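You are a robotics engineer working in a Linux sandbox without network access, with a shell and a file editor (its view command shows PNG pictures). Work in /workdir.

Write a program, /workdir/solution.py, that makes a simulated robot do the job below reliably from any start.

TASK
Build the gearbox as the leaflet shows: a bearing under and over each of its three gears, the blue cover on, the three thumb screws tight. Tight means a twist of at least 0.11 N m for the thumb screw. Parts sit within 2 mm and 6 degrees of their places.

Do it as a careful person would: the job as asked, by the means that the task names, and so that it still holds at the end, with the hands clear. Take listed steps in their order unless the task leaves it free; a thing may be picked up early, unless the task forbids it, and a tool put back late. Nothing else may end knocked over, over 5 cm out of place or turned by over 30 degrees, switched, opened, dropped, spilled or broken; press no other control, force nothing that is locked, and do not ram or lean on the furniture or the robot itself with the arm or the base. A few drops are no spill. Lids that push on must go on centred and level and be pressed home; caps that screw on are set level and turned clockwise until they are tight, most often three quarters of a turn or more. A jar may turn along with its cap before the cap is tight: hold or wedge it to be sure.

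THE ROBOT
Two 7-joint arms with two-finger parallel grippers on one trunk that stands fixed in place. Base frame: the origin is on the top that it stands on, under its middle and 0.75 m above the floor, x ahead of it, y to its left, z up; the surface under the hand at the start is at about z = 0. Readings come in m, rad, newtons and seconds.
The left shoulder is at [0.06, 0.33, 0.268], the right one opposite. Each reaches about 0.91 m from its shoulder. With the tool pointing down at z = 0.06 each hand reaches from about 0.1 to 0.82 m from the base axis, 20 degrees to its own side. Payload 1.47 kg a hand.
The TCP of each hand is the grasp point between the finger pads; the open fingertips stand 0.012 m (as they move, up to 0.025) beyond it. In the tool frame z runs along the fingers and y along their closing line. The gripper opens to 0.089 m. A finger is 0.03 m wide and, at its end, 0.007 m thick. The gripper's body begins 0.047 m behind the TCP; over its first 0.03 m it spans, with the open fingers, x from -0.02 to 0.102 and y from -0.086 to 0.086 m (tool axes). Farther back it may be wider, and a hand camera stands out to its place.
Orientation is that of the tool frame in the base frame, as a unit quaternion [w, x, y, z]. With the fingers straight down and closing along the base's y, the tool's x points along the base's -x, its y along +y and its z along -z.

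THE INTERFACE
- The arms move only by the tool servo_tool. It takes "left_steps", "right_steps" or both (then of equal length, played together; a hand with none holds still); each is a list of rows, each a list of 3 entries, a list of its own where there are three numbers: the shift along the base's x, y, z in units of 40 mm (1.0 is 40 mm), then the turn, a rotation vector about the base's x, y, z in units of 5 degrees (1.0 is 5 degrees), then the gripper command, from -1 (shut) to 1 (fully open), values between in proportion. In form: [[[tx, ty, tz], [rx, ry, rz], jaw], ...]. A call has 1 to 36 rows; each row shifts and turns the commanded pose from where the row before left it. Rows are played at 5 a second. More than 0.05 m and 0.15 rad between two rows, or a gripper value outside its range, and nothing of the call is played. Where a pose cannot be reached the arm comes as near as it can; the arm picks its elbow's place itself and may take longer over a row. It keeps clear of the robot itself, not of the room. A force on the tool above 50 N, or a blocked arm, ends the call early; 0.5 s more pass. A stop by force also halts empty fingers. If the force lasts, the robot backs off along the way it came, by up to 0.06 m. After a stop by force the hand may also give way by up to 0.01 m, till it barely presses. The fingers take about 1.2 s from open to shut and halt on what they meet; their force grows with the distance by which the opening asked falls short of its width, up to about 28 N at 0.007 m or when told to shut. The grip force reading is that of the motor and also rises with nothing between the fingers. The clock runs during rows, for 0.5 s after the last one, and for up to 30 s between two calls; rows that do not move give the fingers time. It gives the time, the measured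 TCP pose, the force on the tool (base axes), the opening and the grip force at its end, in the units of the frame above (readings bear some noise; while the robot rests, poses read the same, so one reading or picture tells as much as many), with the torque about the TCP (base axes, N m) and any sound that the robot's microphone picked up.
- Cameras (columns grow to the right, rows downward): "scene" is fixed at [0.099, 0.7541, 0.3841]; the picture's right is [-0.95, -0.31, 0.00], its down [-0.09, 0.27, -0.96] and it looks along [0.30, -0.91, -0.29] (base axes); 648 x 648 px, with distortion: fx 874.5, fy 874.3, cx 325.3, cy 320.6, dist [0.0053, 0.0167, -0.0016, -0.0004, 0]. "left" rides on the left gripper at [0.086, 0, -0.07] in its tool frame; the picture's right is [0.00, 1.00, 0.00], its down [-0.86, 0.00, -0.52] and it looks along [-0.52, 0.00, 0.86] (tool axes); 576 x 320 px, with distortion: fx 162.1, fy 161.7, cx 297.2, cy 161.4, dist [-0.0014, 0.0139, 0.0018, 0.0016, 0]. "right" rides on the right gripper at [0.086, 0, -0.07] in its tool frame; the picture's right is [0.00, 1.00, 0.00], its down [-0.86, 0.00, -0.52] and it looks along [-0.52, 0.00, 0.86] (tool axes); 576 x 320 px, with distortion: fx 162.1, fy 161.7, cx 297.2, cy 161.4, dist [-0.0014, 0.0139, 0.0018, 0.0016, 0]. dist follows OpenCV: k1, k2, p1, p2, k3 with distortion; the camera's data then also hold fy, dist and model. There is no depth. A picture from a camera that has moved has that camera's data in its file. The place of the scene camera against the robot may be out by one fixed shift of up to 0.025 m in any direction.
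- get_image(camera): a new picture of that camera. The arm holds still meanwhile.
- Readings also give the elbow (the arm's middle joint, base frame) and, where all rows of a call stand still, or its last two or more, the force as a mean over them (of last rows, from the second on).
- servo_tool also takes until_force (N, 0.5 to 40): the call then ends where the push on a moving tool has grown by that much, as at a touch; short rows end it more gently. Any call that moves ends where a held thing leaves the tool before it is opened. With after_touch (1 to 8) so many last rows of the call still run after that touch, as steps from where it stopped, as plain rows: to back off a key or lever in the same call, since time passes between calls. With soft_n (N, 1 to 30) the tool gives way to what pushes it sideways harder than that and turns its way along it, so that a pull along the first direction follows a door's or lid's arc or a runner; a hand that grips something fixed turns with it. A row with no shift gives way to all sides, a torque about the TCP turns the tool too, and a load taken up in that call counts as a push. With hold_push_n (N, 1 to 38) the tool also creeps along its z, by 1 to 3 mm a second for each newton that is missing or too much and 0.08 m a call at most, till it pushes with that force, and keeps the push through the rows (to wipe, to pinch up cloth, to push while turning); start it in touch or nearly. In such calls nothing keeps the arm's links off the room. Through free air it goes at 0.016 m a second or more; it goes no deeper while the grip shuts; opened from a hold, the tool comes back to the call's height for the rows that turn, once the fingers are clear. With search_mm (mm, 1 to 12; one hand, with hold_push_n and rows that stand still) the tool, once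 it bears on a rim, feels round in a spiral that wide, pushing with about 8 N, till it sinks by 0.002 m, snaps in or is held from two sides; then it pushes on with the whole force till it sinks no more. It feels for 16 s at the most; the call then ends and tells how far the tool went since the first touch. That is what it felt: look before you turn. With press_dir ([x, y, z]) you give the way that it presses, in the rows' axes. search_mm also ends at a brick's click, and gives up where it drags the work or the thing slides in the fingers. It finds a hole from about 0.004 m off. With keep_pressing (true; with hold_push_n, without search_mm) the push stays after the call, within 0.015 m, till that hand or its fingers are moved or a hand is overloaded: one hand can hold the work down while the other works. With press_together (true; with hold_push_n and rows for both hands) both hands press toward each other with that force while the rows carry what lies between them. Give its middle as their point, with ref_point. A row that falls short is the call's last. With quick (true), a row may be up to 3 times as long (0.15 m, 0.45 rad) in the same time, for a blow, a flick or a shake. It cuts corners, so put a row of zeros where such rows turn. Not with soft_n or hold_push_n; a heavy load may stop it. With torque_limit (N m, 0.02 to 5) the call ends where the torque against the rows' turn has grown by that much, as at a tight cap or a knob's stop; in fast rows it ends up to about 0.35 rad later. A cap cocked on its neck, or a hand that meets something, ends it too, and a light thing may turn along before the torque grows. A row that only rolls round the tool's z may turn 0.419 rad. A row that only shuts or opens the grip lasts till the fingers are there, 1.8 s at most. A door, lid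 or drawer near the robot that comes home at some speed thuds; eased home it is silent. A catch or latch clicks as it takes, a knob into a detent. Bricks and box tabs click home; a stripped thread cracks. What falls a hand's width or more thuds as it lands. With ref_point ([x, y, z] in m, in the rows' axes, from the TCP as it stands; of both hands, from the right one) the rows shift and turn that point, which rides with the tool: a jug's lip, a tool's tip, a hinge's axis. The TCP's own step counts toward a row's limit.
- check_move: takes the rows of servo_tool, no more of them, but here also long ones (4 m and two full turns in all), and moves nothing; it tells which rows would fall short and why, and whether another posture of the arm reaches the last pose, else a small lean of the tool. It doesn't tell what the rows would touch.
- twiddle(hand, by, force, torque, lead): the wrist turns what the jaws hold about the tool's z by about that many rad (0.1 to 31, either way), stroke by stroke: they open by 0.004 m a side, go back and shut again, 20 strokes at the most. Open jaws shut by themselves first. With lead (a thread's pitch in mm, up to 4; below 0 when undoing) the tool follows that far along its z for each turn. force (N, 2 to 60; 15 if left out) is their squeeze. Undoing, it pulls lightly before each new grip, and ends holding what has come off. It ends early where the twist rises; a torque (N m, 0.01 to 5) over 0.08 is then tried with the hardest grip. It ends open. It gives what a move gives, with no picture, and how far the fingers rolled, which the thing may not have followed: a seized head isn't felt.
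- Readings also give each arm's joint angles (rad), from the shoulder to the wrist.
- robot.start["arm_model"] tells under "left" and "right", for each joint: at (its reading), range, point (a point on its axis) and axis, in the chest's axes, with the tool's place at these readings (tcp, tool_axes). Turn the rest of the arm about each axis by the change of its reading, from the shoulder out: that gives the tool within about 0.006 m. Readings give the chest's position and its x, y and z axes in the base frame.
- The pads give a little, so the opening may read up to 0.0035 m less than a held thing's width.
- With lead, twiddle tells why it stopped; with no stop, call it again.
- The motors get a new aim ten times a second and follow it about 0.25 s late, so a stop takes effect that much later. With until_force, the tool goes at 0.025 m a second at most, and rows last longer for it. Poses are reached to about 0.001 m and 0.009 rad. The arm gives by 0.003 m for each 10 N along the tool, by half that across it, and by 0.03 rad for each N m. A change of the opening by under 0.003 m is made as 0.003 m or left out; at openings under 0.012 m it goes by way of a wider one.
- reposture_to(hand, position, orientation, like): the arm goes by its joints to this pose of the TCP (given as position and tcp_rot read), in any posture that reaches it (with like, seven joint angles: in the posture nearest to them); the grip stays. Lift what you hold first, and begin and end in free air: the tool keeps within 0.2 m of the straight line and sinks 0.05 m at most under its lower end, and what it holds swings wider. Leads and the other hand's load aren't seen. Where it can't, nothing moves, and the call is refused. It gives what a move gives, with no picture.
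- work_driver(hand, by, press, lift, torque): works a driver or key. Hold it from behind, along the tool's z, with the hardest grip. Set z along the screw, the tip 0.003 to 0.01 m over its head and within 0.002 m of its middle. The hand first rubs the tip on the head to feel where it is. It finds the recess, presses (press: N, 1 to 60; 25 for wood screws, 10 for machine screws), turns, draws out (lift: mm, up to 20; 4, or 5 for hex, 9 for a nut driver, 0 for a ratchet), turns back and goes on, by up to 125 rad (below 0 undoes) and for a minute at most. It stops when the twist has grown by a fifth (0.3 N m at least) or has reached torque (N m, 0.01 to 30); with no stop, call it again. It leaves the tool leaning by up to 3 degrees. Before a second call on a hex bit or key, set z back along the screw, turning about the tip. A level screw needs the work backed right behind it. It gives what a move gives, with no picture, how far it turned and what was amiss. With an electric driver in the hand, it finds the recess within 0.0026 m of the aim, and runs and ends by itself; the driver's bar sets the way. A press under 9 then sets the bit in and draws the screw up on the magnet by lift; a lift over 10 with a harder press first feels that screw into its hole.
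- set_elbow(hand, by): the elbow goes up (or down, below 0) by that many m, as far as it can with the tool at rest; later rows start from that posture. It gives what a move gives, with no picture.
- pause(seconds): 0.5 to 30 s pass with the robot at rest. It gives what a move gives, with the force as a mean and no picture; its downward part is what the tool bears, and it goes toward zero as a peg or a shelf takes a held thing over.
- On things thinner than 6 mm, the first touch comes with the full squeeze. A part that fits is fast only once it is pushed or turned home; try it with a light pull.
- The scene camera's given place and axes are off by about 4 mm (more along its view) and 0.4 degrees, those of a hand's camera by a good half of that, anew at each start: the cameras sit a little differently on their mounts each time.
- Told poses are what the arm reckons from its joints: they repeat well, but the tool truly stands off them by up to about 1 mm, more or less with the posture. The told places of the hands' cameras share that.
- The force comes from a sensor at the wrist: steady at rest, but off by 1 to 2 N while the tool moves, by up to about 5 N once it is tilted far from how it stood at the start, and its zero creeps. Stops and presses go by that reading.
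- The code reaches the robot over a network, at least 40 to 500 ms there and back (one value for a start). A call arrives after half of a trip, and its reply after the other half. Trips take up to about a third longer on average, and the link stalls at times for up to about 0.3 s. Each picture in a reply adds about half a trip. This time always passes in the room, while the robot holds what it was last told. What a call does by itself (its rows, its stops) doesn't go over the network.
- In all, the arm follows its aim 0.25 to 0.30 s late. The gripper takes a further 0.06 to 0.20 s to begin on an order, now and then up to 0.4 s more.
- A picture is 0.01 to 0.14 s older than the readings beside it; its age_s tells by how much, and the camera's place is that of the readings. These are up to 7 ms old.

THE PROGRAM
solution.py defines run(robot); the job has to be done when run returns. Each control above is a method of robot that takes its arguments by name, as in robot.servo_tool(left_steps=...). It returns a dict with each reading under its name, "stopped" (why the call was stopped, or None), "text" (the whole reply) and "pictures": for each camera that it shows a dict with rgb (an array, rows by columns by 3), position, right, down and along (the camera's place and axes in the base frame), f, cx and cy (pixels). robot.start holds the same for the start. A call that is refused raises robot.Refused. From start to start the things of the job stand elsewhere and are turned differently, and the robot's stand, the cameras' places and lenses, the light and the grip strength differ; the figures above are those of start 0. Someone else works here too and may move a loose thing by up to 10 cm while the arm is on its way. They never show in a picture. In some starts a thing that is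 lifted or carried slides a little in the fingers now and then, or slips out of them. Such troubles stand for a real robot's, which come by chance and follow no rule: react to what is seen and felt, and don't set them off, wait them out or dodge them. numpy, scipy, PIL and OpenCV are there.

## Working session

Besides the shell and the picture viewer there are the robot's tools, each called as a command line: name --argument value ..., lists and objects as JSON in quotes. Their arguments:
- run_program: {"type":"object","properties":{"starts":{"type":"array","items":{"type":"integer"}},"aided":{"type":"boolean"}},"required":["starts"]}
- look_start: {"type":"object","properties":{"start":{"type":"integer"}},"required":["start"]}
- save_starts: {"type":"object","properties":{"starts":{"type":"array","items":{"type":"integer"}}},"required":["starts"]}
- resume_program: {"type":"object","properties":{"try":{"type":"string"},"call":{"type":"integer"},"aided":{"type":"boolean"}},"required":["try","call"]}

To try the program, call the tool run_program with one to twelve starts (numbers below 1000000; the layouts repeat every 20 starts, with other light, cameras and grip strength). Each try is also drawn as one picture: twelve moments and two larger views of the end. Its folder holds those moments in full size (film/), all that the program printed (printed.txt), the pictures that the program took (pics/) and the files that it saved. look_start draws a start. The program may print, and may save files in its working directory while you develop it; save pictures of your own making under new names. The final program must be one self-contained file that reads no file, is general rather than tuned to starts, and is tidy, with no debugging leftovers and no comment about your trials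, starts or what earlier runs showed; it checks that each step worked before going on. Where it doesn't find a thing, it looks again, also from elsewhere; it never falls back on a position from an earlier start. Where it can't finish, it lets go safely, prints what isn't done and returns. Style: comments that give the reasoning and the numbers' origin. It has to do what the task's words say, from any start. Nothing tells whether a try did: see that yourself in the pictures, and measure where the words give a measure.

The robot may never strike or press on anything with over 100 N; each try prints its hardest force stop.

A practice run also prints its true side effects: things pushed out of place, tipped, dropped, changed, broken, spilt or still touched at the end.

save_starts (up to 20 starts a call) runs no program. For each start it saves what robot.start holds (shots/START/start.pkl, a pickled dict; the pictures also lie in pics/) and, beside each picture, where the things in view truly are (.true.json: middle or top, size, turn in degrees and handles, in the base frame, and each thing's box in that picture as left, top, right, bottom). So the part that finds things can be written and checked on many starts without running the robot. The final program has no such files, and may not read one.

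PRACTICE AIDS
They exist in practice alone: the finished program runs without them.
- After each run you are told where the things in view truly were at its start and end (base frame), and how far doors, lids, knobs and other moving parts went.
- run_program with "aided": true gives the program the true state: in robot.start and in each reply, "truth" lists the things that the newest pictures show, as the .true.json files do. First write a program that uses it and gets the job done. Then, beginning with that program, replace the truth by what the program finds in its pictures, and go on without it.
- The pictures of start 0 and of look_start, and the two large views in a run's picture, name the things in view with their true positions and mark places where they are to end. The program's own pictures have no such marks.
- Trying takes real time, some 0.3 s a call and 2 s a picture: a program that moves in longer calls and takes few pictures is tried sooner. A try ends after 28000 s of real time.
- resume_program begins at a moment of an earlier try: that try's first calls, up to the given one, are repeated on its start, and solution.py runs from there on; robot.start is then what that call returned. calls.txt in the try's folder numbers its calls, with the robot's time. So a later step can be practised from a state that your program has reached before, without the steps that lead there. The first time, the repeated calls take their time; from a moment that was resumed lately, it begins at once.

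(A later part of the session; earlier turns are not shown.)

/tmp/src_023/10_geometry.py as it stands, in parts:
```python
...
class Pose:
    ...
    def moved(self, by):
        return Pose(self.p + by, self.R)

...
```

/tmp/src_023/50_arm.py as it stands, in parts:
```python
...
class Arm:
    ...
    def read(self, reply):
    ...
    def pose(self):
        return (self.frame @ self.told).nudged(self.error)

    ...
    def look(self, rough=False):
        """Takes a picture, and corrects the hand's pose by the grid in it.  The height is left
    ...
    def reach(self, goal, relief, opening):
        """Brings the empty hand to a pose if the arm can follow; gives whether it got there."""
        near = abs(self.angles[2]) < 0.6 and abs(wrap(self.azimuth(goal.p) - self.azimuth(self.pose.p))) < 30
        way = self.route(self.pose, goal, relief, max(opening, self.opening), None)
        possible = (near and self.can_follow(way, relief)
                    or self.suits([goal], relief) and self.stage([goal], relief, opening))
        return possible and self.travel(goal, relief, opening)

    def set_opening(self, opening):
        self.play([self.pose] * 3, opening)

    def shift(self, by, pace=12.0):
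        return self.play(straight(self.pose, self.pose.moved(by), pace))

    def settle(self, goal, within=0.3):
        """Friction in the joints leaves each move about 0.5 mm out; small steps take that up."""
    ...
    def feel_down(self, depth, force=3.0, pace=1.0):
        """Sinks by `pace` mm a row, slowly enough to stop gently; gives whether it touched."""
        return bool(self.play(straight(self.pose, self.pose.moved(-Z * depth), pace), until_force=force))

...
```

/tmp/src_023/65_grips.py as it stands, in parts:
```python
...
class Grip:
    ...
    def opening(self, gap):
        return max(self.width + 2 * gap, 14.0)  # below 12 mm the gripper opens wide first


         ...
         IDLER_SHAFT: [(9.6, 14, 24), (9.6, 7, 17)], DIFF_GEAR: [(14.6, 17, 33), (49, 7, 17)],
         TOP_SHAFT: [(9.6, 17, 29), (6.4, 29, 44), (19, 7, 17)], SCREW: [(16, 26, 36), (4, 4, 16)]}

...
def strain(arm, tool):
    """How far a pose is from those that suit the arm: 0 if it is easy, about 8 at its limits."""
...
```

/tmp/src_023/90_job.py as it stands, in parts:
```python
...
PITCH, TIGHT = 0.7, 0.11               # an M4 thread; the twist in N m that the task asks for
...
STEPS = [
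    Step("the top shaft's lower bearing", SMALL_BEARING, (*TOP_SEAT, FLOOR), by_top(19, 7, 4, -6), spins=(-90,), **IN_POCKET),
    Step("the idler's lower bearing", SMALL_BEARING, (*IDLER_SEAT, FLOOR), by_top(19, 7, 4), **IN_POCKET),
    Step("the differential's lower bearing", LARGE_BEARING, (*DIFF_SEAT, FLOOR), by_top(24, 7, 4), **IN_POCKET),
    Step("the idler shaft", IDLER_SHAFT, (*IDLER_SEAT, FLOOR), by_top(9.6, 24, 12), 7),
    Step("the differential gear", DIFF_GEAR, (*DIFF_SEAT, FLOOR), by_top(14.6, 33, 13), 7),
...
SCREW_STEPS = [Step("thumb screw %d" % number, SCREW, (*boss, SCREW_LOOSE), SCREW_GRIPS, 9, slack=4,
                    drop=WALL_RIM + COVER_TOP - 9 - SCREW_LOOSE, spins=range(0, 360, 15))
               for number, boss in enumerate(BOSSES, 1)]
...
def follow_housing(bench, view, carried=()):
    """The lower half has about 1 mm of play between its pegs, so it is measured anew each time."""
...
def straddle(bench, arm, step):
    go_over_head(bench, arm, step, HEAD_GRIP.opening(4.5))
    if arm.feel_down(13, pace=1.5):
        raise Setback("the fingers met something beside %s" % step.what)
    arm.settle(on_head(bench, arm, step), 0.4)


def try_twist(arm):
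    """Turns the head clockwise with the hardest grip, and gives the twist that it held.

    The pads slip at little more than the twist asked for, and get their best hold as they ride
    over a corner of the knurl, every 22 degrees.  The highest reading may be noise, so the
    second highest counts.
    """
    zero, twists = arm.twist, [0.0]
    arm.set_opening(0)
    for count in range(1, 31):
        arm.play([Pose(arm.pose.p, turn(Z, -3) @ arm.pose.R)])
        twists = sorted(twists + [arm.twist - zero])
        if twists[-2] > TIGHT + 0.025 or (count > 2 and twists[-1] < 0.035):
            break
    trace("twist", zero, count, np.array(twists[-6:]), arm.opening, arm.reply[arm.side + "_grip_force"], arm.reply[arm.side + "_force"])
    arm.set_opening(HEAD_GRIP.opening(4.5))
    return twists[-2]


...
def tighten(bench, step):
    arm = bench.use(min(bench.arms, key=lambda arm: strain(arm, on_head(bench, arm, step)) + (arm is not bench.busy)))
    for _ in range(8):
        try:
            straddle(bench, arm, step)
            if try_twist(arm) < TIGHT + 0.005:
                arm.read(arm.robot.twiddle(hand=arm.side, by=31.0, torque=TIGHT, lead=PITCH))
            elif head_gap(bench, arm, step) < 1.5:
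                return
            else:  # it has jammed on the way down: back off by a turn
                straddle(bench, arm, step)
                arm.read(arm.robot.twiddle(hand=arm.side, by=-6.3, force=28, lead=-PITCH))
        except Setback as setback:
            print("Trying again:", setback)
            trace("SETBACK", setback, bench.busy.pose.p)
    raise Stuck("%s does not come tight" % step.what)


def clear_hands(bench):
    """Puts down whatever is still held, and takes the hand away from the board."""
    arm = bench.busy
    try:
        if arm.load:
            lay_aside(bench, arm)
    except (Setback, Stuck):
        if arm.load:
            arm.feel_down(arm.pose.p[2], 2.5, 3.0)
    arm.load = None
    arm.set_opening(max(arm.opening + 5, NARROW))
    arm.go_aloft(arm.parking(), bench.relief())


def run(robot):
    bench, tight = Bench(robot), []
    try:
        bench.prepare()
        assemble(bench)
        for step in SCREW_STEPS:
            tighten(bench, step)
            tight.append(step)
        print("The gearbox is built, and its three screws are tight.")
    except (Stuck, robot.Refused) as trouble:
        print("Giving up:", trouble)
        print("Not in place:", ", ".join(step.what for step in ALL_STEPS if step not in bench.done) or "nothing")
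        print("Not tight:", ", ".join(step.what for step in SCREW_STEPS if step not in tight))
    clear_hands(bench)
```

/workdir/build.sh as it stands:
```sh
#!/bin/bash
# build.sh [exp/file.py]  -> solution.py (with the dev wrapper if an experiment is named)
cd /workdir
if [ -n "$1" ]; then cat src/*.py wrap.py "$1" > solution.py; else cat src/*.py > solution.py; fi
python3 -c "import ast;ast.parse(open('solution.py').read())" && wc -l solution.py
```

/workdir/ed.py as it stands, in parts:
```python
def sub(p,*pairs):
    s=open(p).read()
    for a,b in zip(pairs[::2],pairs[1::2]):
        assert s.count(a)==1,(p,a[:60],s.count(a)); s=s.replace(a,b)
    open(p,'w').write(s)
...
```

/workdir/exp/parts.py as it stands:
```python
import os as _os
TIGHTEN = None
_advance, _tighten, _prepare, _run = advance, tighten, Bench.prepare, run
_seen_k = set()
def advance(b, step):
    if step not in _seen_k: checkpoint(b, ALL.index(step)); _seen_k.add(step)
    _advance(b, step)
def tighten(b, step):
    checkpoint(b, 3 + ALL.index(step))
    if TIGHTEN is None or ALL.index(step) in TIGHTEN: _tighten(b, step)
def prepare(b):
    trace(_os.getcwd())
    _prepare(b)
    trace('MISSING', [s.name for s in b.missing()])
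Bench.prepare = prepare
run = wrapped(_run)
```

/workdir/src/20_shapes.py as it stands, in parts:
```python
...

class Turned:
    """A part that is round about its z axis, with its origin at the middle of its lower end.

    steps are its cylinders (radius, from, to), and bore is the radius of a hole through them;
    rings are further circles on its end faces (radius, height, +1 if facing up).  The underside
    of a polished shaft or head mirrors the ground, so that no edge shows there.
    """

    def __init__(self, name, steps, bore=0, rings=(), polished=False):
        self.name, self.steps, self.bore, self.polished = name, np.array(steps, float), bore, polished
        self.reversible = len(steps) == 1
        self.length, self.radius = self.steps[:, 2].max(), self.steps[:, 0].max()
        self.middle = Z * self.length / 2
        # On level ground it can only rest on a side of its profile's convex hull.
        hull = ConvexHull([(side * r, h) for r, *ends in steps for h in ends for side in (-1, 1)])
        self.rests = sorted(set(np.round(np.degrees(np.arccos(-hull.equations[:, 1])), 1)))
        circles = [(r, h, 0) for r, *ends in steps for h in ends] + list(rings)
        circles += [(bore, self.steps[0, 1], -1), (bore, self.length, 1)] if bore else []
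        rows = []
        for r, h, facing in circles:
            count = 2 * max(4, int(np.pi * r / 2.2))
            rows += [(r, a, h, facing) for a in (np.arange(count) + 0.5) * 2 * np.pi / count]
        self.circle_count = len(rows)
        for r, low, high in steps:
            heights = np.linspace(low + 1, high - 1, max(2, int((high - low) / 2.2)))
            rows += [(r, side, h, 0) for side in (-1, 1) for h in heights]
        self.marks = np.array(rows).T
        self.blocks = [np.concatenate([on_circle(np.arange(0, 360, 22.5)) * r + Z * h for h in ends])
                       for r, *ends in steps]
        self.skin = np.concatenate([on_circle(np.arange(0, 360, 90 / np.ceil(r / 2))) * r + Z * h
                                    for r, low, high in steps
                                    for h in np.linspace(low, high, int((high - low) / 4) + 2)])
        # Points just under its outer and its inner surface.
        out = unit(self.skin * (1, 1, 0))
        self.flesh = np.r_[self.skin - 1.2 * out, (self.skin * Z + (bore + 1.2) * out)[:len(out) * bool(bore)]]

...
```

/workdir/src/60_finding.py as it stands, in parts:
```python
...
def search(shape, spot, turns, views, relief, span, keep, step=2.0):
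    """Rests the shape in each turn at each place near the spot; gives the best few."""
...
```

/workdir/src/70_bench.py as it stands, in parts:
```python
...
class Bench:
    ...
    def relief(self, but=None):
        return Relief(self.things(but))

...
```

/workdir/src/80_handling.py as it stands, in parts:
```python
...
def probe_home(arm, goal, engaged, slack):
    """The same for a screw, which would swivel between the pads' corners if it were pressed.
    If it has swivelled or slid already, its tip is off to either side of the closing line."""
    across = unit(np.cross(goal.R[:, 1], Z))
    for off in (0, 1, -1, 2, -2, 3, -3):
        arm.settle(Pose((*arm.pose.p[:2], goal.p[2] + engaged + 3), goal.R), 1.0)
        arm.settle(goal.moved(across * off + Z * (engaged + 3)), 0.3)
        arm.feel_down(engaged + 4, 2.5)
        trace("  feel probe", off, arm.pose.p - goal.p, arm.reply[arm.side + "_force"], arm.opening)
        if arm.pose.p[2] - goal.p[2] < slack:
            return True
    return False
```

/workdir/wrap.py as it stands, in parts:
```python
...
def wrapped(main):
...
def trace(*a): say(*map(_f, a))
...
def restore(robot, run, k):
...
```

resume_program --try "025_start208" --call 837 --aided true

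```text
start 208: the program ran to its end; ended at 1214 s after 17 calls; force stops 0; side effects: none; picture: runs/028_start208/film.png
truly, at the start (base frame, m): large bearing middle [0.265, 0.205, 0.028], turned -90.0 degrees; large bearing middle [0.265, 0.265, 0.028], turned -90.0 degrees; small bearing middle [0.265, -0.05, 0.028], turned -90.0 degrees; small bearing middle [0.265, -0.1, 0.028], turned -90.0 degrees; small bearing middle [0.325, -0.05, 0.028], turned -90.0 degrees; small bearing middle [0.325, -0.1, 0.028], turned -90.0 degrees; differential gear middle [0.195, -0.023, 0.02], turned 120.0 degrees; idler shaft middle [0.39, 0.262, 0.028], turned 132.0 degrees; idler gear middle [0.255, 0.35, 0.005], turned 83.0 degrees; top shaft middle [0.418, 0.014, 0.038], turned -116.0 degrees; gearbox cover middle [0.414, -0.127, 0.032], turned 65.0 degrees; thumb screw middle [0.452, 0.003, 0.024], turned 109.0 degrees; thumb screw middle [0.332, 0.33, 0.024], turned 65.0 degrees; thumb screw middle [0.288, 0.141, 0.024], turned -113.0 degrees; lower gearbox half middle [0.35, 0.081, 0.023], turned -90.0 degrees; gearbox leaflet middle [0.611, 0.03, 0.133], turned -90.0 degrees
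truly, at the end (base frame, m): differential gear middle [0.35, 0.103, 0.036], turned 153.0 degrees; top shaft middle [0.35, 0.04, 0.042], turned -117.0 degrees; gearbox cover middle [0.35, 0.081, 0.045], turned -89.0 degrees; thumb screw middle [0.453, 0.003, 0.024], turned 109.0 degrees; thumb screw middle [0.332, 0.33, 0.024], turned 65.0 degrees; thumb screw middle [0.349, 0.141, 0.044], turned -155.0 degrees; lower gearbox half middle [0.35, 0.081, 0.023], turned -89.0 degrees; gearbox parts board middle [0.35, 0.075, 0.015], turned -90.0 degrees; gearbox leaflet middle [0.611, 0.03, 0.133], turned -90.0 degrees; gear grease tub middle [0.61, -0.47, 0.015], turned -85.0 degrees; copper grease tub middle [0.595, -0.535, 0.015], turned -100.0 degrees
before [0.3332, 0.1302, 0.0888] [-1.7, -1.3, -1.5] 0.0156 {'gearbox cover': {'centre': [0.351, 0.081, 0.045], 'size': [0.132, 0.079, 0.032], 'yaw': -91.0, 'tilt': 0, 'foot_top_z': [0.029, 0.061]}, 'thumb screw': {'centre': [0.352, 0.141, 0.069], 'size': [0.016, 0.016, 0.036], 'yaw': -161.0, 'tilt': 0, 'foot_top_z': [0.051, 0.087]}}
down 0 [0.3332, 0.1303, 0.0834] [-1.5, -1.0, -1.2] 0.0156 {'gearbox cover': {'centre': [0.351, 0.081, 0.045], 'size': [0.132, 0.079, 0.032], 'yaw': -91.0, 'tilt': 0, 'foot_top_z': [0.029, 0.061]}, 'thumb screw': {'centre': [0.352, 0.141, 0.063], 'size': [0.016, 0.016, 0.036], 'yaw': -161.0, 'tilt': 0, 'foot_top_z': [0.045, 0.081]}}
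down 1 [0.3336, 0.1307, 0.0801] [-1.7, -1.0, -0.9] 0.0156 {'gearbox cover': {'centre': [0.351, 0.081, 0.045], 'size': [0.132, 0.079, 0.032], 'yaw': -91.0, 'tilt': 0, 'foot_top_z': [0.029, 0.061]}, 'thumb screw': {'centre': [0.352, 0.141, 0.06], 'size': [0.016, 0.016, 0.036], 'yaw': -161.0, 'tilt': 0, 'foot_top_z': [0.042, 0.078]}}
down 2 [0.3332, 0.1304, 0.0759] [-1.5, -1.3, -1.0] 0.0156 {'gearbox cover': {'centre': [0.351, 0.081, 0.045], 'size': [0.132, 0.079, 0.032], 'yaw': -91.0, 'tilt': 0, 'foot_top_z': [0.029, 0.061]}, 'thumb screw': {'centre': [0.352, 0.141, 0.056], 'size': [0.016, 0.016, 0.036], 'yaw': -161.0, 'tilt': 0, 'foot_top_z': [0.037, 0.074]}}
open [0.3331, 0.1304, 0.0759] [-1.5, -1.3, -0.9] 0.0208 {'gearbox cover': {'centre': [0.35, 0.081, 0.045], 'size': [0.132, 0.079, 0.032], 'yaw': -89.0, 'tilt': 0, 'foot_top_z': [0.029, 0.061]}, 'thumb screw': {'centre': [0.349, 0.141, 0.044], 'size': [0.016, 0.016, 0.036], 'yaw': -155.0, 'tilt': 0, 'foot_top_z': [0.026, 0.062]}}
up [0.3332, 0.1299, 0.1155] [-1.7, -1.4, -1.3] 0.0208 {'gearbox cover': {'centre': [0.35, 0.081, 0.045], 'size': [0.132, 0.079, 0.032], 'yaw': -89.0, 'tilt': 0, 'foot_top_z': [0.029, 0.061]}, 'thumb screw': {'centre': [0.349, 0.141, 0.044], 'size': [0.016, 0.016, 0.036], 'yaw': -155.0, 'tilt': 0, 'foot_top_z': [0.026, 0.062]}}
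```

```bash
cd /workdir && python3 - <<'EOF'
import glob,re,numpy as np
for r in sorted(glob.glob('runs/02[456]_*')):
    L=open(r+'/trace.txt').read().split('\n')
    i=[k for k,l in enumerate(L) if 'checkpoint 11' in l][0]
    H=[re.search(r'housing \[\s*(\S+)\s+(\S+).*\] (\S+)',l).groups() for l in L[i:] if ' housing ' in l][:4]
    print(r[5:],' | '.join('%5.1f %5.1f %5.1f'%tuple(map(float,h)) for h in H), [re.search(r'place (.*?/-?\d+)',l).group(1) for l in L[i:] if 'plan thumb' in l and ' 16 [' in l and 'place' in l][-3:])
EOF
```

```text
024_start118   0.5   0.5   0.2 |   0.3   0.1   0.8 |  -0.3   0.2   0.8 |   0.6  -0.1   0.7 ['[  0. -60.]/-180', '[13. -8.]/60', '[-39.  22.]/61']
024_start200   0.3   0.1   0.5 |   0.2  -0.2   0.8 |   0.9  -0.5   0.7 |   0.7  -0.5   0.3 ['[-60. -35.]/120', '[-15. -58.]/165', '[22. 39.]/151']
024_start204   0.6   0.8   0.3 |   0.5   0.7   0.5 |   0.7   0.2   0.4 |   0.8   0.0   0.1 ['[-18. -68.]/165', '[-39.  22.]/-120', '[32. 32.]/135']
024_start210   0.0  -0.9  -0.5 |   0.8  -0.4  -0.3 |   0.8  -0.4  -0.3 |   0.7  -0.8  -0.5 ['[45. -0.]/90', '[ 8. 13.]/-30', '[39. 22.]/120']
024_start212  -0.1   0.3   0.1 |   0.2   0.3  -0.1 |   0.7   0.7   0.0 |   0.7   0.0  -0.2 ['[-30. -52.]/150', '[0. 0.]/60', '[-32.  32.]/-135']
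024_start218   0.2  -0.4   0.2 |  -0.1  -0.6   1.0 |  -0.7   0.1   1.0 |  -0.5  -0.3   0.6 ['[  0. -60.]/-180', '[13. -8.]/60', '[-39.  22.]/61']
025_start201  -0.2  -0.0  -0.2 |  -0.0   0.2  -0.4 |   0.3   0.4  -0.3 |   0.4  -0.1  -0.3 ['[29. -8.]/75', '[ 15. -58.]/-165', '[-26. -15.]/-60']
025_start202   0.2   0.3   0.1 |   0.6   0.3   0.4 |  -0.1   0.4   0.1 |   0.1   0.4  -0.1 ['[-22. -39.]/-30', '[-15. -58.]/165', '[-39.  22.]/-120']
025_start203  -0.7  -0.1  -0.5 |  -0.0  -0.2  -0.4 |  -0.2   0.4  -0.2 |   0.1  -0.2  -0.0 ['[-30. -52.]/149', '[ 0. 15.]/180', '[-32.  32.]/45']
025_start205   0.5  -0.4   0.2 |   0.4  -0.4   0.5 |   0.8  -0.4   1.1 |   0.6  -0.1   0.8 ['[ 23. -39.]/30', '[ 16. -58.]/-165', '[-26. -15.]/-60']
025_start206   0.5  -0.4  -0.1 |   0.3  -0.4   0.0 |   0.1  -0.4   0.3 |   0.5  -0.7  -0.2 ['[-16. -58.]/165', '[-8. 13.]/-150', '[-32.  32.]/-135']
025_start207   0.6  -0.1  -0.2 |   0.5   0.0  -0.3 |   0.7   0.1  -0.4 |   0.8   0.1  -0.6 ['[-32.  32.]/-135', '[ 32. -32.]/45', '[-21. -21.]/-45']
025_start208   0.7   0.1  -0.7 |   0.6  -0.5  -0.2 |   0.3  -0.6  -0.0 |  -0.1   0.0   0.0 ['[ -0. -60.]/-0', '[0. 0.]/60', '[-32.  32.]/-135']
026_start209   0.5   0.2   1.0 |   0.1  -0.5   0.9 |   0.3  -0.7   1.3 |   0.2  -0.8   1.0 ['[-52.  29.]/61', '[ 23. -39.]/31', '[22. 39.]/151']
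026_start211   0.1   0.1  -0.8 |   0.2  -0.2  -0.6 |   0.1  -0.1  -0.8 |  -0.3   0.0  -0.9 ['[-60.  36.]/59', '[-12. -43.]/164', '[-39.  23.]/-121']
026_start213   0.2   0.5  -0.4 |  -0.8   0.8  -0.2 |  -0.7   1.0   0.5 |  -0.5   0.7   0.3 ['[ 23. -39.]/-150', '[-32. -32.]/-45', '[-39.  23.]/60']
026_start214   0.8   0.1   0.0 |   0.0   0.1  -0.2 |   0.6   0.1   0.2 |   0.6  -0.9   0.3 ['[0. 0.]/120', '[-32. -32.]/-45', '[-39.  23.]/-120']
026_start215   0.5   0.4   0.1 |  -0.1   0.1   0.5 |   0.0   0.7   0.5 |  -0.2   0.3   0.5 ['[ 21. -21.]/45', '[0. 0.]/60', '[-23.  39.]/-150']
026_start216   0.8   1.5   0.5 |   0.8   0.9   0.8 |   0.5   1.3   0.4 |   0.4   0.6   0.2 ['[-58.  15.]/75', '[  1. -70.]/-180', '[-23.  39.]/-149']
026_start217  -0.1   0.3  -0.0 |  -0.1   0.6   0.1 |  -0.1   0.6   0.1 |  -0.1   0.4   0.2 ['[ 23. -39.]/30', '[-12. -43.]/165', '[ 26. -15.]/60']
```

```bash
cd /workdir && cat > solution.py <<'EOF'
import numpy as np
def run(robot):
    def tell(tag, reply):
        seen = {}
        for cam in ('left','scene'):
            r = robot.get_image(camera=cam)
            T = r['truth']['things'] if isinstance(r['truth'],dict) else r['truth']
            for t in T:
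                if 'screw' in t['name'] and abs(t['centre'][1]-0.12)<0.08 or 'cover' in t['name']: seen[t['name'][-5:]] = (t['centre'], t['yaw'], t['tilt'])
        print(tag, reply['left_position'], reply['left_force'], reply['stopped'] and 'stop', seen)
    tell('down', robot.servo_tool(left_steps=[[[0, 0, -1 / 40], [0, 0, 0], -1]] * 13, until_force=2.5))
    for i in range(4):
        tell('more %d' % i, robot.servo_tool(left_steps=[[[0, 0, -1 / 40], [0, 0, 0], -1]] * 3, until_force=2.5))
    tell('open', robot.servo_tool(left_steps=[[[0, 0, 0], [0, 0, 0], -0.53]] * 3))
    tell('up', robot.servo_tool(left_steps=[[[0, 0, 4.44/40], [0, 0, 0], -0.53]] * 9))
EOF
```

```text
(no output)
```

resume_program --try "025_start208" --call 837 --aided true

```text
start 208: the program ran to its end; ended at 1218 s after 21 calls; force stops 0; side effects: none; picture: runs/029_start208/film.png
truly, at the start (base frame, m): large bearing middle [0.265, 0.205, 0.028], turned -90.0 degrees; large bearing middle [0.265, 0.265, 0.028], turned -90.0 degrees; small bearing middle [0.265, -0.05, 0.028], turned -90.0 degrees; small bearing middle [0.265, -0.1, 0.028], turned -90.0 degrees; small bearing middle [0.325, -0.05, 0.028], turned -90.0 degrees; small bearing middle [0.325, -0.1, 0.028], turned -90.0 degrees; differential gear middle [0.195, -0.023, 0.02], turned 120.0 degrees; idler shaft middle [0.39, 0.262, 0.028], turned 132.0 degrees; idler gear middle [0.255, 0.35, 0.005], turned 83.0 degrees; top shaft middle [0.418, 0.014, 0.038], turned -116.0 degrees; gearbox cover middle [0.414, -0.127, 0.032], turned 65.0 degrees; thumb screw middle [0.452, 0.003, 0.024], turned 109.0 degrees; thumb screw middle [0.332, 0.33, 0.024], turned 65.0 degrees; thumb screw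 middle [0.288, 0.141, 0.024], turned -113.0 degrees; lower gearbox half middle [0.35, 0.081, 0.023], turned -90.0 degrees; gearbox leaflet middle [0.611, 0.03, 0.133], turned -90.0 degrees
truly, at the end (base frame, m): differential gear middle [0.351, 0.103, 0.036], turned 152.0 degrees; top shaft middle [0.35, 0.04, 0.042], turned -116.0 degrees; gearbox cover middle [0.35, 0.081, 0.045], turned -90.0 degrees; thumb screw middle [0.453, 0.003, 0.024], turned 109.0 degrees; thumb screw middle [0.332, 0.33, 0.024], turned 65.0 degrees; thumb screw middle [0.351, 0.141, 0.044], turned -39.0 degrees; lower gearbox half middle [0.35, 0.081, 0.023], turned -90.0 degrees; gearbox parts board middle [0.35, 0.075, 0.015], turned -90.0 degrees; gearbox leaflet middle [0.611, 0.03, 0.133], turned -90.0 degrees; gear grease tub middle [0.61, -0.47, 0.015], turned -85.0 degrees; copper grease tub middle [0.595, -0.535, 0.015], turned -100.0 degrees
down [0.3333, 0.1307, 0.0758] [-1.8, -1.7, -1.5] None {'cover': ([0.351, 0.082, 0.045], -91.0, 0), 'screw': ([0.352, 0.141, 0.055], -161.0, 0)}
more 0 [0.3333, 0.1306, 0.0754] [-1.9, -1.1, -1.0] stop {'cover': ([0.351, 0.081, 0.045], -91.0, 0), 'screw': ([0.352, 0.141, 0.055], -161.0, 0)}
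more 1 [0.3334, 0.1305, 0.0754] [-1.6, -1.5, -1.1] stop {'cover': ([0.351, 0.081, 0.045], -91.0, 0), 'screw': ([0.352, 0.141, 0.055], -161.0, 0)}
more 2 [0.3334, 0.1305, 0.0754] [-1.9, -1.4, -0.9] stop {'cover': ([0.351, 0.081, 0.045], -91.0, 0), 'screw': ([0.352, 0.141, 0.055], -161.0, 0)}
more 3 [0.3334, 0.1304, 0.0754] [-2.0, -1.5, -0.9] stop {'cover': ([0.351, 0.081, 0.045], -91.0, 0), 'screw': ([0.352, 0.141, 0.055], -161.0, 0)}
open [0.3334, 0.1303, 0.0754] [-2.7, -1.4, 0.4] None {'cover': ([0.35, 0.081, 0.045], -90.0, 0), 'screw': ([0.351, 0.141, 0.044], -39.0, 0)}
up [0.3327, 0.1305, 0.1146] [-1.7, -1.1, -1.2] None {'cover': ([0.35, 0.081, 0.045], -90.0, 0), 'screw': ([0.351, 0.141, 0.044], -39.0, 0)}
```

```bash
cd /workdir && cat > /tmp/e4.py <<'EOF'
import sys; sys.path.insert(0,'/workdir')
from ed import sub
sub('src/80_handling.py','''        arm.feel_down(engaged + 4, 2.5)
''','''        arm.feel_down(engaged + 2.5, 2.5)  # no farther, or a finger's corner may rest on the cover
''')
sub('src/65_grips.py','(4, 4, 16)]','(4, 3, 14)]')
sub('src/20_shapes.py',
'''        # On level ground it can only rest on a side of its profile's convex hull.
        hull = ConvexHull([(side * r, h) for r, *ends in steps for h in ends for side in (-1, 1)])
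        self.rests = sorted(set(np.round(np.degrees(np.arccos(-hull.equations[:, 1])), 1)))
''','''        self.rests = resting_tilts(self.steps)
''',
'''class Turned:
''','''def resting_tilts(steps):
    """On level ground a round part rests on a side of its profile's hull that lies under its centre of mass."""
    radius, low, high = steps.T
    centre = np.average((low + high) / 2, weights=radius ** 2 * (high - low))
    hull = ConvexHull([(side * r, h - centre) for r, *ends in steps for h in ends for side in (-1, 1)])
    a, b = hull.points[hull.simplices.T]
    stable = np.sum(a * (b - a), 1) * np.sum(b * (b - a), 1) < 0
    return sorted(set(np.round(np.degrees(np.arccos(-hull.equations[stable, 1])), 1)))


class Turned:
''')
sub('src/90_job.py',
'if twists[-2] > TIGHT + 0.025 or','if twists[-2] > TIGHT + 0.035 or',
'''    for _ in range(8):
        try:
            straddle(bench, arm, step)
            if try_twist(arm) < TIGHT + 0.005:
''','''    # It takes two or three goes to run a screw down.  A good margin over the noise of the reading
    # is tried for first, though the pads do not always hold that much.
    for margin in [0.025] * 6 + [0.005] * 4:
        try:
            straddle(bench, arm, step)
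            if try_twist(arm) < TIGHT + margin:
''',
'''def clear_hands(bench):''','''def square_up(bench):
    """Tightening turns the gearbox by up to 3 degrees against its pegs.  The pads turn it back as
    they close on the flats of the cover's handle."""
    arm, step = bench.busy, STEPS[-1]
    grip = min(sum(step.families, []), key=lambda grip: strain(arm, grip.tool(step.place)))
    tool = grip.tool(step.place)
    if arm.reach(tool.moved(Z * 25), bench.relief(), grip.opening(5)):
        follow_housing(bench, arm.look())
        aside = Y * bench.housing.pose.p[1]
        arm.settle(tool.moved(aside + Z * 16), 0.4)
        if not arm.feel_down(13, pace=1.5):
            arm.settle(tool.moved(aside + Z * 3), 0.3)
            arm.set_opening(0)
            arm.settle(tool.moved(Z * 3), 0.3)
            arm.set_opening(grip.opening(5))
        arm.shift(Z * 25)
        follow_housing(bench, arm.look())


def clear_hands(bench):''',
'''            tight.append(step)
''','''            tight.append(step)
        square_up(bench)
''')
EOF
python3 /tmp/e4.py; python3 -c "
exec(open('dev.py').read())
for s in set(KIT): print(s.name,s.rests)
"; cat > exp/sq.py <<'EOF'
def main(robot):
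    b=restore(robot,'026_start211',16)
    tighten(b,SCREW_STEPS[2]); square_up(b); clear_hands(b)
run=wrapped(main)
EOF
./build.sh exp/sq.py; grep "checkpoint 16" runs/026_start211/trace.txt runs/026_start216/trace.txt; tail -5 runs/026_start211/trace.txt
```

```text
idler shaft [np.float64(0.0), np.float64(90.0), np.float64(180.0)]
idler gear [np.float64(0.0), np.float64(90.0), np.float64(180.0)]
top shaft [np.float64(0.0), np.float64(50.4), np.float64(90.0), np.float64(105.3), np.float64(180.0)]
cover [0.0]
differential gear [np.float64(0.0), np.float64(90.0), np.float64(139.4), np.float64(180.0)]
thumb screw [np.float64(0.0), np.float64(90.0), np.float64(180.0)]
small bearing [np.float64(0.0), np.float64(90.0), np.float64(180.0)]
large bearing [np.float64(0.0), np.float64(90.0), np.float64(180.0)]
2266 solution.py
runs/026_start211/trace.txt:#1159 t1837 === checkpoint 16
runs/026_start216/trace.txt:#992 t1927 === checkpoint 16
   #1182 twiddle: fingers rolled: 18.5 | strokes: 7
#1185 t2000 housing [-1.55  0.79 29.  ] -1.95 0.84 True
#1216 t2032 twist -0.01 24 [0.12 0.12 0.12 0.13 0.14 0.15] 15.7 28.1 [0.7, -0.2, -0.8]
#1220 t2038 housing [-1.43  0.77 29.  ] -2.15 0.83 True
#1224 t2046 gap 0.04 [0.5, -0.4, -0.6]
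```

```bash
cd /workdir && cp -r src /tmp/src_030 && ./build.sh exp/parts.py
```

```text
2278 solution.py
```

run_program --starts '[219,238,228,232,236,227,231]'

```text
start 219: the program ran to its end; ended at 1986 s after 1143 calls; force stops 0; side effects: none; picture: runs/030_start219/film.png
truly, at the start (base frame, m): large bearing middle [0.265, 0.055, 0.028], turned -90.0 degrees; large bearing middle [0.265, 0.115, 0.028], turned -90.0 degrees; small bearing middle [0.265, -0.2, 0.028], turned -90.0 degrees; small bearing middle [0.265, -0.25, 0.028], turned -90.0 degrees; small bearing middle [0.325, -0.2, 0.028], turned -90.0 degrees; small bearing middle [0.325, -0.25, 0.028], turned -90.0 degrees; differential gear middle [0.347, 0.22, 0.017], turned 42.0 degrees; idler shaft middle [0.216, -0.005, 0.028], turned -101.0 degrees; idler gear middle [0.239, 0.178, 0.021], turned -176.0 degrees; top shaft middle [0.225, -0.165, 0.038], turned -173.0 degrees; gearbox cover middle [0.422, -0.239, 0.032], turned -90.0 degrees; thumb screw middle [0.202, 0.089, 0.024], turned 84.0 degrees; thumb screw middle [0.325, 0.023, 0.024], turned 129.0 degrees; thumb screw middle [0.384, 0.034, 0.024], turned 12.0 degrees; gearbox leaflet middle [0.617, -0.015, 0.133], turned -87.0 degrees; lower gearbox half middle [0.35, -0.069, 0.023], turned -90.0 degrees
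truly, at the end (base frame, m): large bearing middle [0.351, -0.047, 0.04], turned -90.0 degrees; small bearing middle [0.35, -0.11, 0.039], turned -75.0 degrees; small bearing middle [0.351, -0.11, 0.022], turned -77.0 degrees; small bearing middle [0.351, -0.086, 0.04], turned -61.0 degrees; differential gear middle [0.351, -0.047, 0.036], turned 12.0 degrees; idler shaft middle [0.351, -0.086, 0.031], turned -86.0 degrees; idler gear middle [0.351, -0.086, 0.031], turned 153.0 degrees; top shaft middle [0.351, -0.11, 0.042], turned -159.0 degrees; gearbox cover middle [0.351, -0.069, 0.045], turned -90.0 degrees; thumb screw middle [0.384, -0.105, 0.04], turned 43.0 degrees; thumb screw middle [0.351, -0.009, 0.04], turned -133.0 degrees; thumb screw middle [0.318, -0.105, 0.04], turned 136.0 degrees; gear grease tub middle [0.61, -0.62, 0.015], turned -85.0 degrees
The gearbox is built, and its three screws are tight.
calls 1143 sim 1985.7 wall 3136 cpu 143 {'servo_tool': 1438, 'get_image': 96, 'check_move': 72, 'reposture_to': 28, 'twiddle': 1269}

start 238: the program ran to its end; ended at 2784 s after 1635 calls; force stops 0; side effects: none; picture: runs/030_start238/film.png
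truly, at the start (base frame, m): large bearing middle [0.265, 0.155, 0.028], turned -90.0 degrees; large bearing middle [0.265, 0.215, 0.028], turned -90.0 degrees; small bearing middle [0.265, -0.1, 0.028], turned -90.0 degrees; small bearing middle [0.265, -0.15, 0.028], turned -90.0 degrees; small bearing middle [0.325, -0.1, 0.028], turned -90.0 degrees; small bearing middle [0.325, -0.15, 0.028], turned -90.0 degrees; differential gear middle [0.195, 0.029, 0.02], turned 175.0 degrees; idler shaft middle [0.169, -0.049, 0.012], turned -131.0 degrees; idler gear middle [0.199, 0.225, 0.013], turned 140.0 degrees; top shaft middle [0.416, -0.015, 0.038], turned -146.0 degrees; gearbox cover middle [0.412, -0.142, 0.032], turned 89.0 degrees; thumb screw middle [0.407, 0.149, 0.024], turned 169.0 degrees; thumb screw middle [0.385, 0.292, 0.015], turned 79.0 degrees; thumb screw middle [0.315, 0.181, 0.024], turned -89.0 degrees; lower gearbox half middle [0.35, 0.031, 0.023], turned -90.0 degrees; gearbox parts board middle [0.35, 0.025, 0.015], turned -90.0 degrees
truly, at the end (base frame, m): differential gear middle [0.349, 0.053, 0.036], turned -138.0 degrees; top shaft middle [0.35, -0.011, 0.042], turned -111.0 degrees; gearbox cover middle [0.35, 0.031, 0.045], turned -90.0 degrees; thumb screw middle [0.35, 0.091, 0.04], turned 58.0 degrees; thumb screw middle [0.383, -0.005, 0.04], turned -17.0 degrees; thumb screw middle [0.317, -0.005, 0.04], turned 162.0 degrees; gear grease tub middle [0.61, -0.52, 0.015], turned -85.0 degrees; copper grease tub middle [0.595, -0.585, 0.015], turned -100.0 degrees
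Trying again: the thumb screw has moved
Trying again: the fingers did not close on the thumb screw as they should
The gearbox is built, and its three screws are tight.
calls 1635 sim 2784.1 wall 5475 cpu 226 {'servo_tool': 3291, 'get_image': 125, 'check_move': 106, 'reposture_to': 42, 'twiddle': 1609}

start 228: the program ran to its end; ended at 2278 s after 1355 calls; force stops 0; side effects: none; picture: runs/030_start228/film.png
truly, at the start (base frame, m): large bearing middle [0.265, 0.205, 0.028], turned -90.0 degrees; large bearing middle [0.265, 0.265, 0.028], turned -90.0 degrees; small bearing middle [0.265, -0.05, 0.028], turned -90.0 degrees; small bearing middle [0.265, -0.1, 0.028], turned -90.0 degrees; small bearing middle [0.325, -0.05, 0.028], turned -90.0 degrees; small bearing middle [0.325, -0.1, 0.028], turned -90.0 degrees; differential gear middle [0.195, -0.023, 0.02], turned 120.0 degrees; idler shaft middle [0.39, 0.262, 0.028], turned 132.0 degrees; idler gear middle [0.255, 0.35, 0.005], turned 83.0 degrees; top shaft middle [0.418, 0.014, 0.038], turned -116.0 degrees; gearbox cover middle [0.414, -0.126, 0.032], turned 65.0 degrees; thumb screw middle [0.452, 0.003, 0.024], turned 109.0 degrees; thumb screw middle [0.332, 0.33, 0.024], turned 65.0 degrees; thumb screw middle [0.288, 0.141, 0.024], turned -113.0 degrees; gearbox leaflet middle [0.611, 0.03, 0.133], turned -90.0 degrees; lower gearbox half middle [0.35, 0.081, 0.023], turned -90.0 degrees
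truly, at the end (base frame, m): differential gear middle [0.35, 0.103, 0.036], turned 152.0 degrees; top shaft middle [0.351, 0.04, 0.042], turned -114.0 degrees; gearbox cover middle [0.35, 0.081, 0.045], turned -90.0 degrees; thumb screw middle [0.317, 0.045, 0.04], turned 68.0 degrees; thumb screw middle [0.383, 0.044, 0.04], turned 27.0 degrees; thumb screw middle [0.351, 0.141, 0.04], turned 147.0 degrees; gear grease tub middle [0.61, -0.47, 0.015], turned -85.0 degrees; copper grease tub middle [0.595, -0.535, 0.015], turned -100.0 degrees
Trying again: thumb screw 1 has not stayed in its place
The gearbox is built, and its three screws are tight.
calls 1355 sim 2277.4 wall 3568 cpu 116 {'servo_tool': 1847, 'get_image': 111, 'check_move': 68, 'reposture_to': 42, 'twiddle': 1308}

start 232: the program ran to its end; ended at 1784 s after 1106 calls; force stops 0; side effects: none; picture: runs/030_start232/film.png
truly, at the start (base frame, m): large bearing middle [0.265, 0.105, 0.028], turned -90.0 degrees; large bearing middle [0.265, 0.165, 0.028], turned -90.0 degrees; small bearing middle [0.265, -0.15, 0.028], turned -90.0 degrees; small bearing middle [0.265, -0.2, 0.028], turned -90.0 degrees; small bearing middle [0.325, -0.15, 0.028], turned -90.0 degrees; small bearing middle [0.325, -0.2, 0.028], turned -90.0 degrees; differential gear middle [0.196, 0.092, 0.02], turned 104.0 degrees; idler shaft middle [0.216, -0.035, 0.028], turned -134.0 degrees; idler gear middle [0.195, 0.206, 0.005], turned -148.0 degrees; top shaft middle [0.454, 0.266, 0.022], turned 39.0 degrees; gearbox cover middle [0.422, -0.189, 0.032], turned -90.0 degrees; thumb screw middle [0.186, -0.123, 0.008], turned -64.0 degrees; thumb screw middle [0.303, 0.134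, 0.024], turned -72.0 degrees; thumb screw middle [0.439, 0.2, 0.024], turned 62.0 degrees; gearbox leaflet middle [0.608, -0.019, 0.133], turned -89.0 degrees; lower gearbox half middle [0.35, -0.019, 0.023], turned -90.0 degrees
truly, at the end (base frame, m): differential gear middle [0.35, 0.003, 0.036], turned 67.0 degrees; top shaft middle [0.351, -0.06, 0.042], turned -7.0 degrees; gearbox cover middle [0.351, -0.019, 0.045], turned -90.0 degrees; thumb screw middle [0.318, -0.055, 0.04], turned 171.0 degrees; thumb screw middle [0.35, 0.041, 0.04], turned -43.0 degrees; thumb screw middle [0.384, -0.055, 0.04], turned 24.0 degrees; gear grease tub middle [0.61, -0.57, 0.015], turned -85.0 degrees; copper grease tub middle [0.595, -0.635, 0.015], turned -100.0 degrees
The gearbox is built, and its three screws are tight.
calls 1106 sim 1783.7 wall 2875 cpu 104 {'servo_tool': 1290, 'get_image': 79, 'check_move': 36, 'reposture_to': 28, 'twiddle': 1248}

start 236: the program ran to its end; ended at 2466 s after 1342 calls; force stops 0; side effects: none; picture: runs/030_start236/film.png
truly, at the start (base frame, m): large bearing middle [0.265, 0.155, 0.028], turned -90.0 degrees; large bearing middle [0.265, 0.215, 0.028], turned -90.0 degrees; small bearing middle [0.265, -0.1, 0.028], turned -90.0 degrees; small bearing middle [0.265, -0.15, 0.028], turned -90.0 degrees; small bearing middle [0.325, -0.1, 0.028], turned -90.0 degrees; small bearing middle [0.325, -0.15, 0.028], turned -90.0 degrees; differential gear middle [0.195, 0.028, 0.02], turned -10.0 degrees; idler shaft middle [0.318, 0.147, 0.028], turned 143.0 degrees; idler gear middle [0.427, 0.281, 0.021], turned -14.0 degrees; top shaft middle [0.275, 0.036, 0.038], turned -10.0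 degrees; gearbox cover middle [0.422, -0.139, 0.032], turned -90.0 degrees; thumb screw middle [0.195, 0.24, 0.008], turned -13.0 degrees; thumb screw middle [0.476, 0.155, 0.024], turned 3.0 degrees; thumb screw middle [0.163, 0.134, 0.008], turned 142.0 degrees; lower gearbox half middle [0.35, 0.031, 0.023], turned -90.0 degrees; gearbox leaflet middle [0.62, 0.053, 0.133], turned -91.0 degrees
truly, at the end (base frame, m): differential gear middle [0.35, 0.053, 0.036], turned -52.0 degrees; top shaft middle [0.35, -0.011, 0.042], turned -26.0 degrees; gearbox cover middle [0.35, 0.031, 0.045], turned -90.0 degrees; thumb screw middle [0.383, -0.005, 0.04], turned 113.0 degrees; thumb screw middle [0.35, 0.09, 0.04], turned 53.0 degrees; thumb screw middle [0.317, -0.006, 0.04], turned 163.0 degrees; gear grease tub middle [0.61, -0.52, 0.015], turned -85.0 degrees; copper grease tub middle [0.595, -0.585, 0.015], turned -100.0 degrees
The gearbox is built, and its three screws are tight.
calls 1342 sim 2466.0 wall 4943 cpu 89 {'servo_tool': 2976, 'get_image': 98, 'check_move': 72, 'reposture_to': 27, 'twiddle': 1591}

start 227: the program ran to its end; ended at 2115 s after 1291 calls; force stops 0; side effects: none; picture: runs/030_start227/film.png
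truly, at the start (base frame, m): large bearing middle [0.265, 0.155, 0.028], turned -90.0 degrees; large bearing middle [0.265, 0.215, 0.028], turned -90.0 degrees; small bearing middle [0.265, -0.1, 0.028], turned -90.0 degrees; small bearing middle [0.265, -0.15, 0.028], turned -90.0 degrees; small bearing middle [0.325, -0.1, 0.028], turned -90.0 degrees; small bearing middle [0.325, -0.15, 0.028], turned -90.0 degrees; differential gear middle [0.212, -0.087, 0.033], turned -8.0 degrees; idler shaft middle [0.197, 0.265, 0.012], turned 54.0 degrees; idler gear middle [0.18, 0.225, 0.005], turned 99.0 degrees; top shaft middle [0.465, 0.247, 0.038], turned -3.0 degrees; gearbox cover middle [0.422, -0.139, 0.032], turned -90.0 degrees; thumb screw middle [0.429, 0.12, 0.024], turned 36.0 degrees; thumb screw middle [0.475, 0.181, 0.024], turned 115.0 degrees; thumb screw middle [0.183, 0.166, 0.008], turned 147.0 degrees; gearbox leaflet middle [0.625, 0.027, 0.133], turned -91.0 degrees; lower gearbox half middle [0.35, 0.031, 0.023], turned -90.0 degrees
truly, at the end (base frame, m): differential gear middle [0.351, 0.052, 0.036], turned 22.0 degrees; top shaft middle [0.351, -0.011, 0.042], turned -45.0 degrees; gearbox cover middle [0.351, 0.03, 0.045], turned -90.0 degrees; thumb screw middle [0.35, 0.09, 0.04], turned 28.0 degrees; thumb screw middle [0.317, -0.006, 0.04], turned -153.0 degrees; thumb screw middle [0.383, -0.006, 0.04], turned 119.0 degrees; gear grease tub middle [0.61, -0.52, 0.015], turned -85.0 degrees; copper grease tub middle [0.595, -0.585, 0.015], turned -100.0 degrees
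Trying again: the idler gear slipped out of the fingers
The gearbox is built, and its three screws are tight.
calls 1291 sim 2115.1 wall 3180 cpu 126 {'servo_tool': 1571, 'get_image': 93, 'check_move': 63, 'reposture_to': 32, 'twiddle': 1207}

start 231: the program ran to its end; ended at 1988 s after 1209 calls; force stops 0; side effects: none; picture: runs/030_start231/film.png
truly, at the start (base frame, m): large bearing middle [0.215, 0.105, 0.028], turned -90.0 degrees; large bearing middle [0.215, 0.165, 0.028], turned -90.0 degrees; small bearing middle [0.215, -0.15, 0.028], turned -90.0 degrees; small bearing middle [0.215, -0.2, 0.028], turned -90.0 degrees; small bearing middle [0.275, -0.15, 0.028], turned -90.0 degrees; small bearing middle [0.275, -0.2, 0.028], turned -90.0 degrees; differential gear middle [0.124, 0.16, 0.017], turned -71.0 degrees; idler shaft middle [0.376, 0.027, 0.028], turned -28.0 degrees; idler gear middle [0.377, -0.032, 0.021], turned -22.0 degrees; top shaft middle [0.271, 0.099, 0.038], turned 131.0 degrees; gearbox cover middle [0.372, -0.189, 0.032], turned -90.0 degrees; thumb screw middle [0.17, -0.077, 0.024], turned 29.0 degrees; thumb screw middle [0.273, 0.225, 0.024], turned 151.0 degrees; thumb screw middle [0.333, 0.181, 0.024], turned -116.0 degrees; gearbox leaflet middle [0.582, 0.009, 0.133], turned -90.0 degrees; lower gearbox half middle [0.3, -0.019, 0.023], turned -90.0 degrees
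truly, at the end (base frame, m): differential gear middle [0.299, 0.003, 0.036], turned 19.0 degrees; top shaft middle [0.3, -0.061, 0.042], turned 115.0 degrees; gearbox cover middle [0.3, -0.019, 0.045], turned -90.0 degrees; thumb screw middle [0.3, 0.04, 0.04], turned 56.0 degrees; thumb screw middle [0.333, -0.055, 0.04], turned 44.0 degrees; thumb screw middle [0.267, -0.056, 0.04], turned 144.0 degrees; gear grease tub middle [0.56, -0.57, 0.015], turned -85.0 degrees; copper grease tub middle [0.545, -0.635, 0.015], turned -100.0 degrees; thin shock oil bottle middle [0.645, -0.515, 0.051], turned -115.0 degrees; medium shock oil bottle middle [0.636, -0.567, 0.051], turned -90.0 degrees
The gearbox is built, and its three screws are tight.
calls 1205 sim 1987.5 wall 3482 cpu 78 {'servo_tool': 1848, 'get_image': 78, 'check_move': 52, 'reposture_to': 45, 'set_elbow': 2, 'twiddle': 1281}
```

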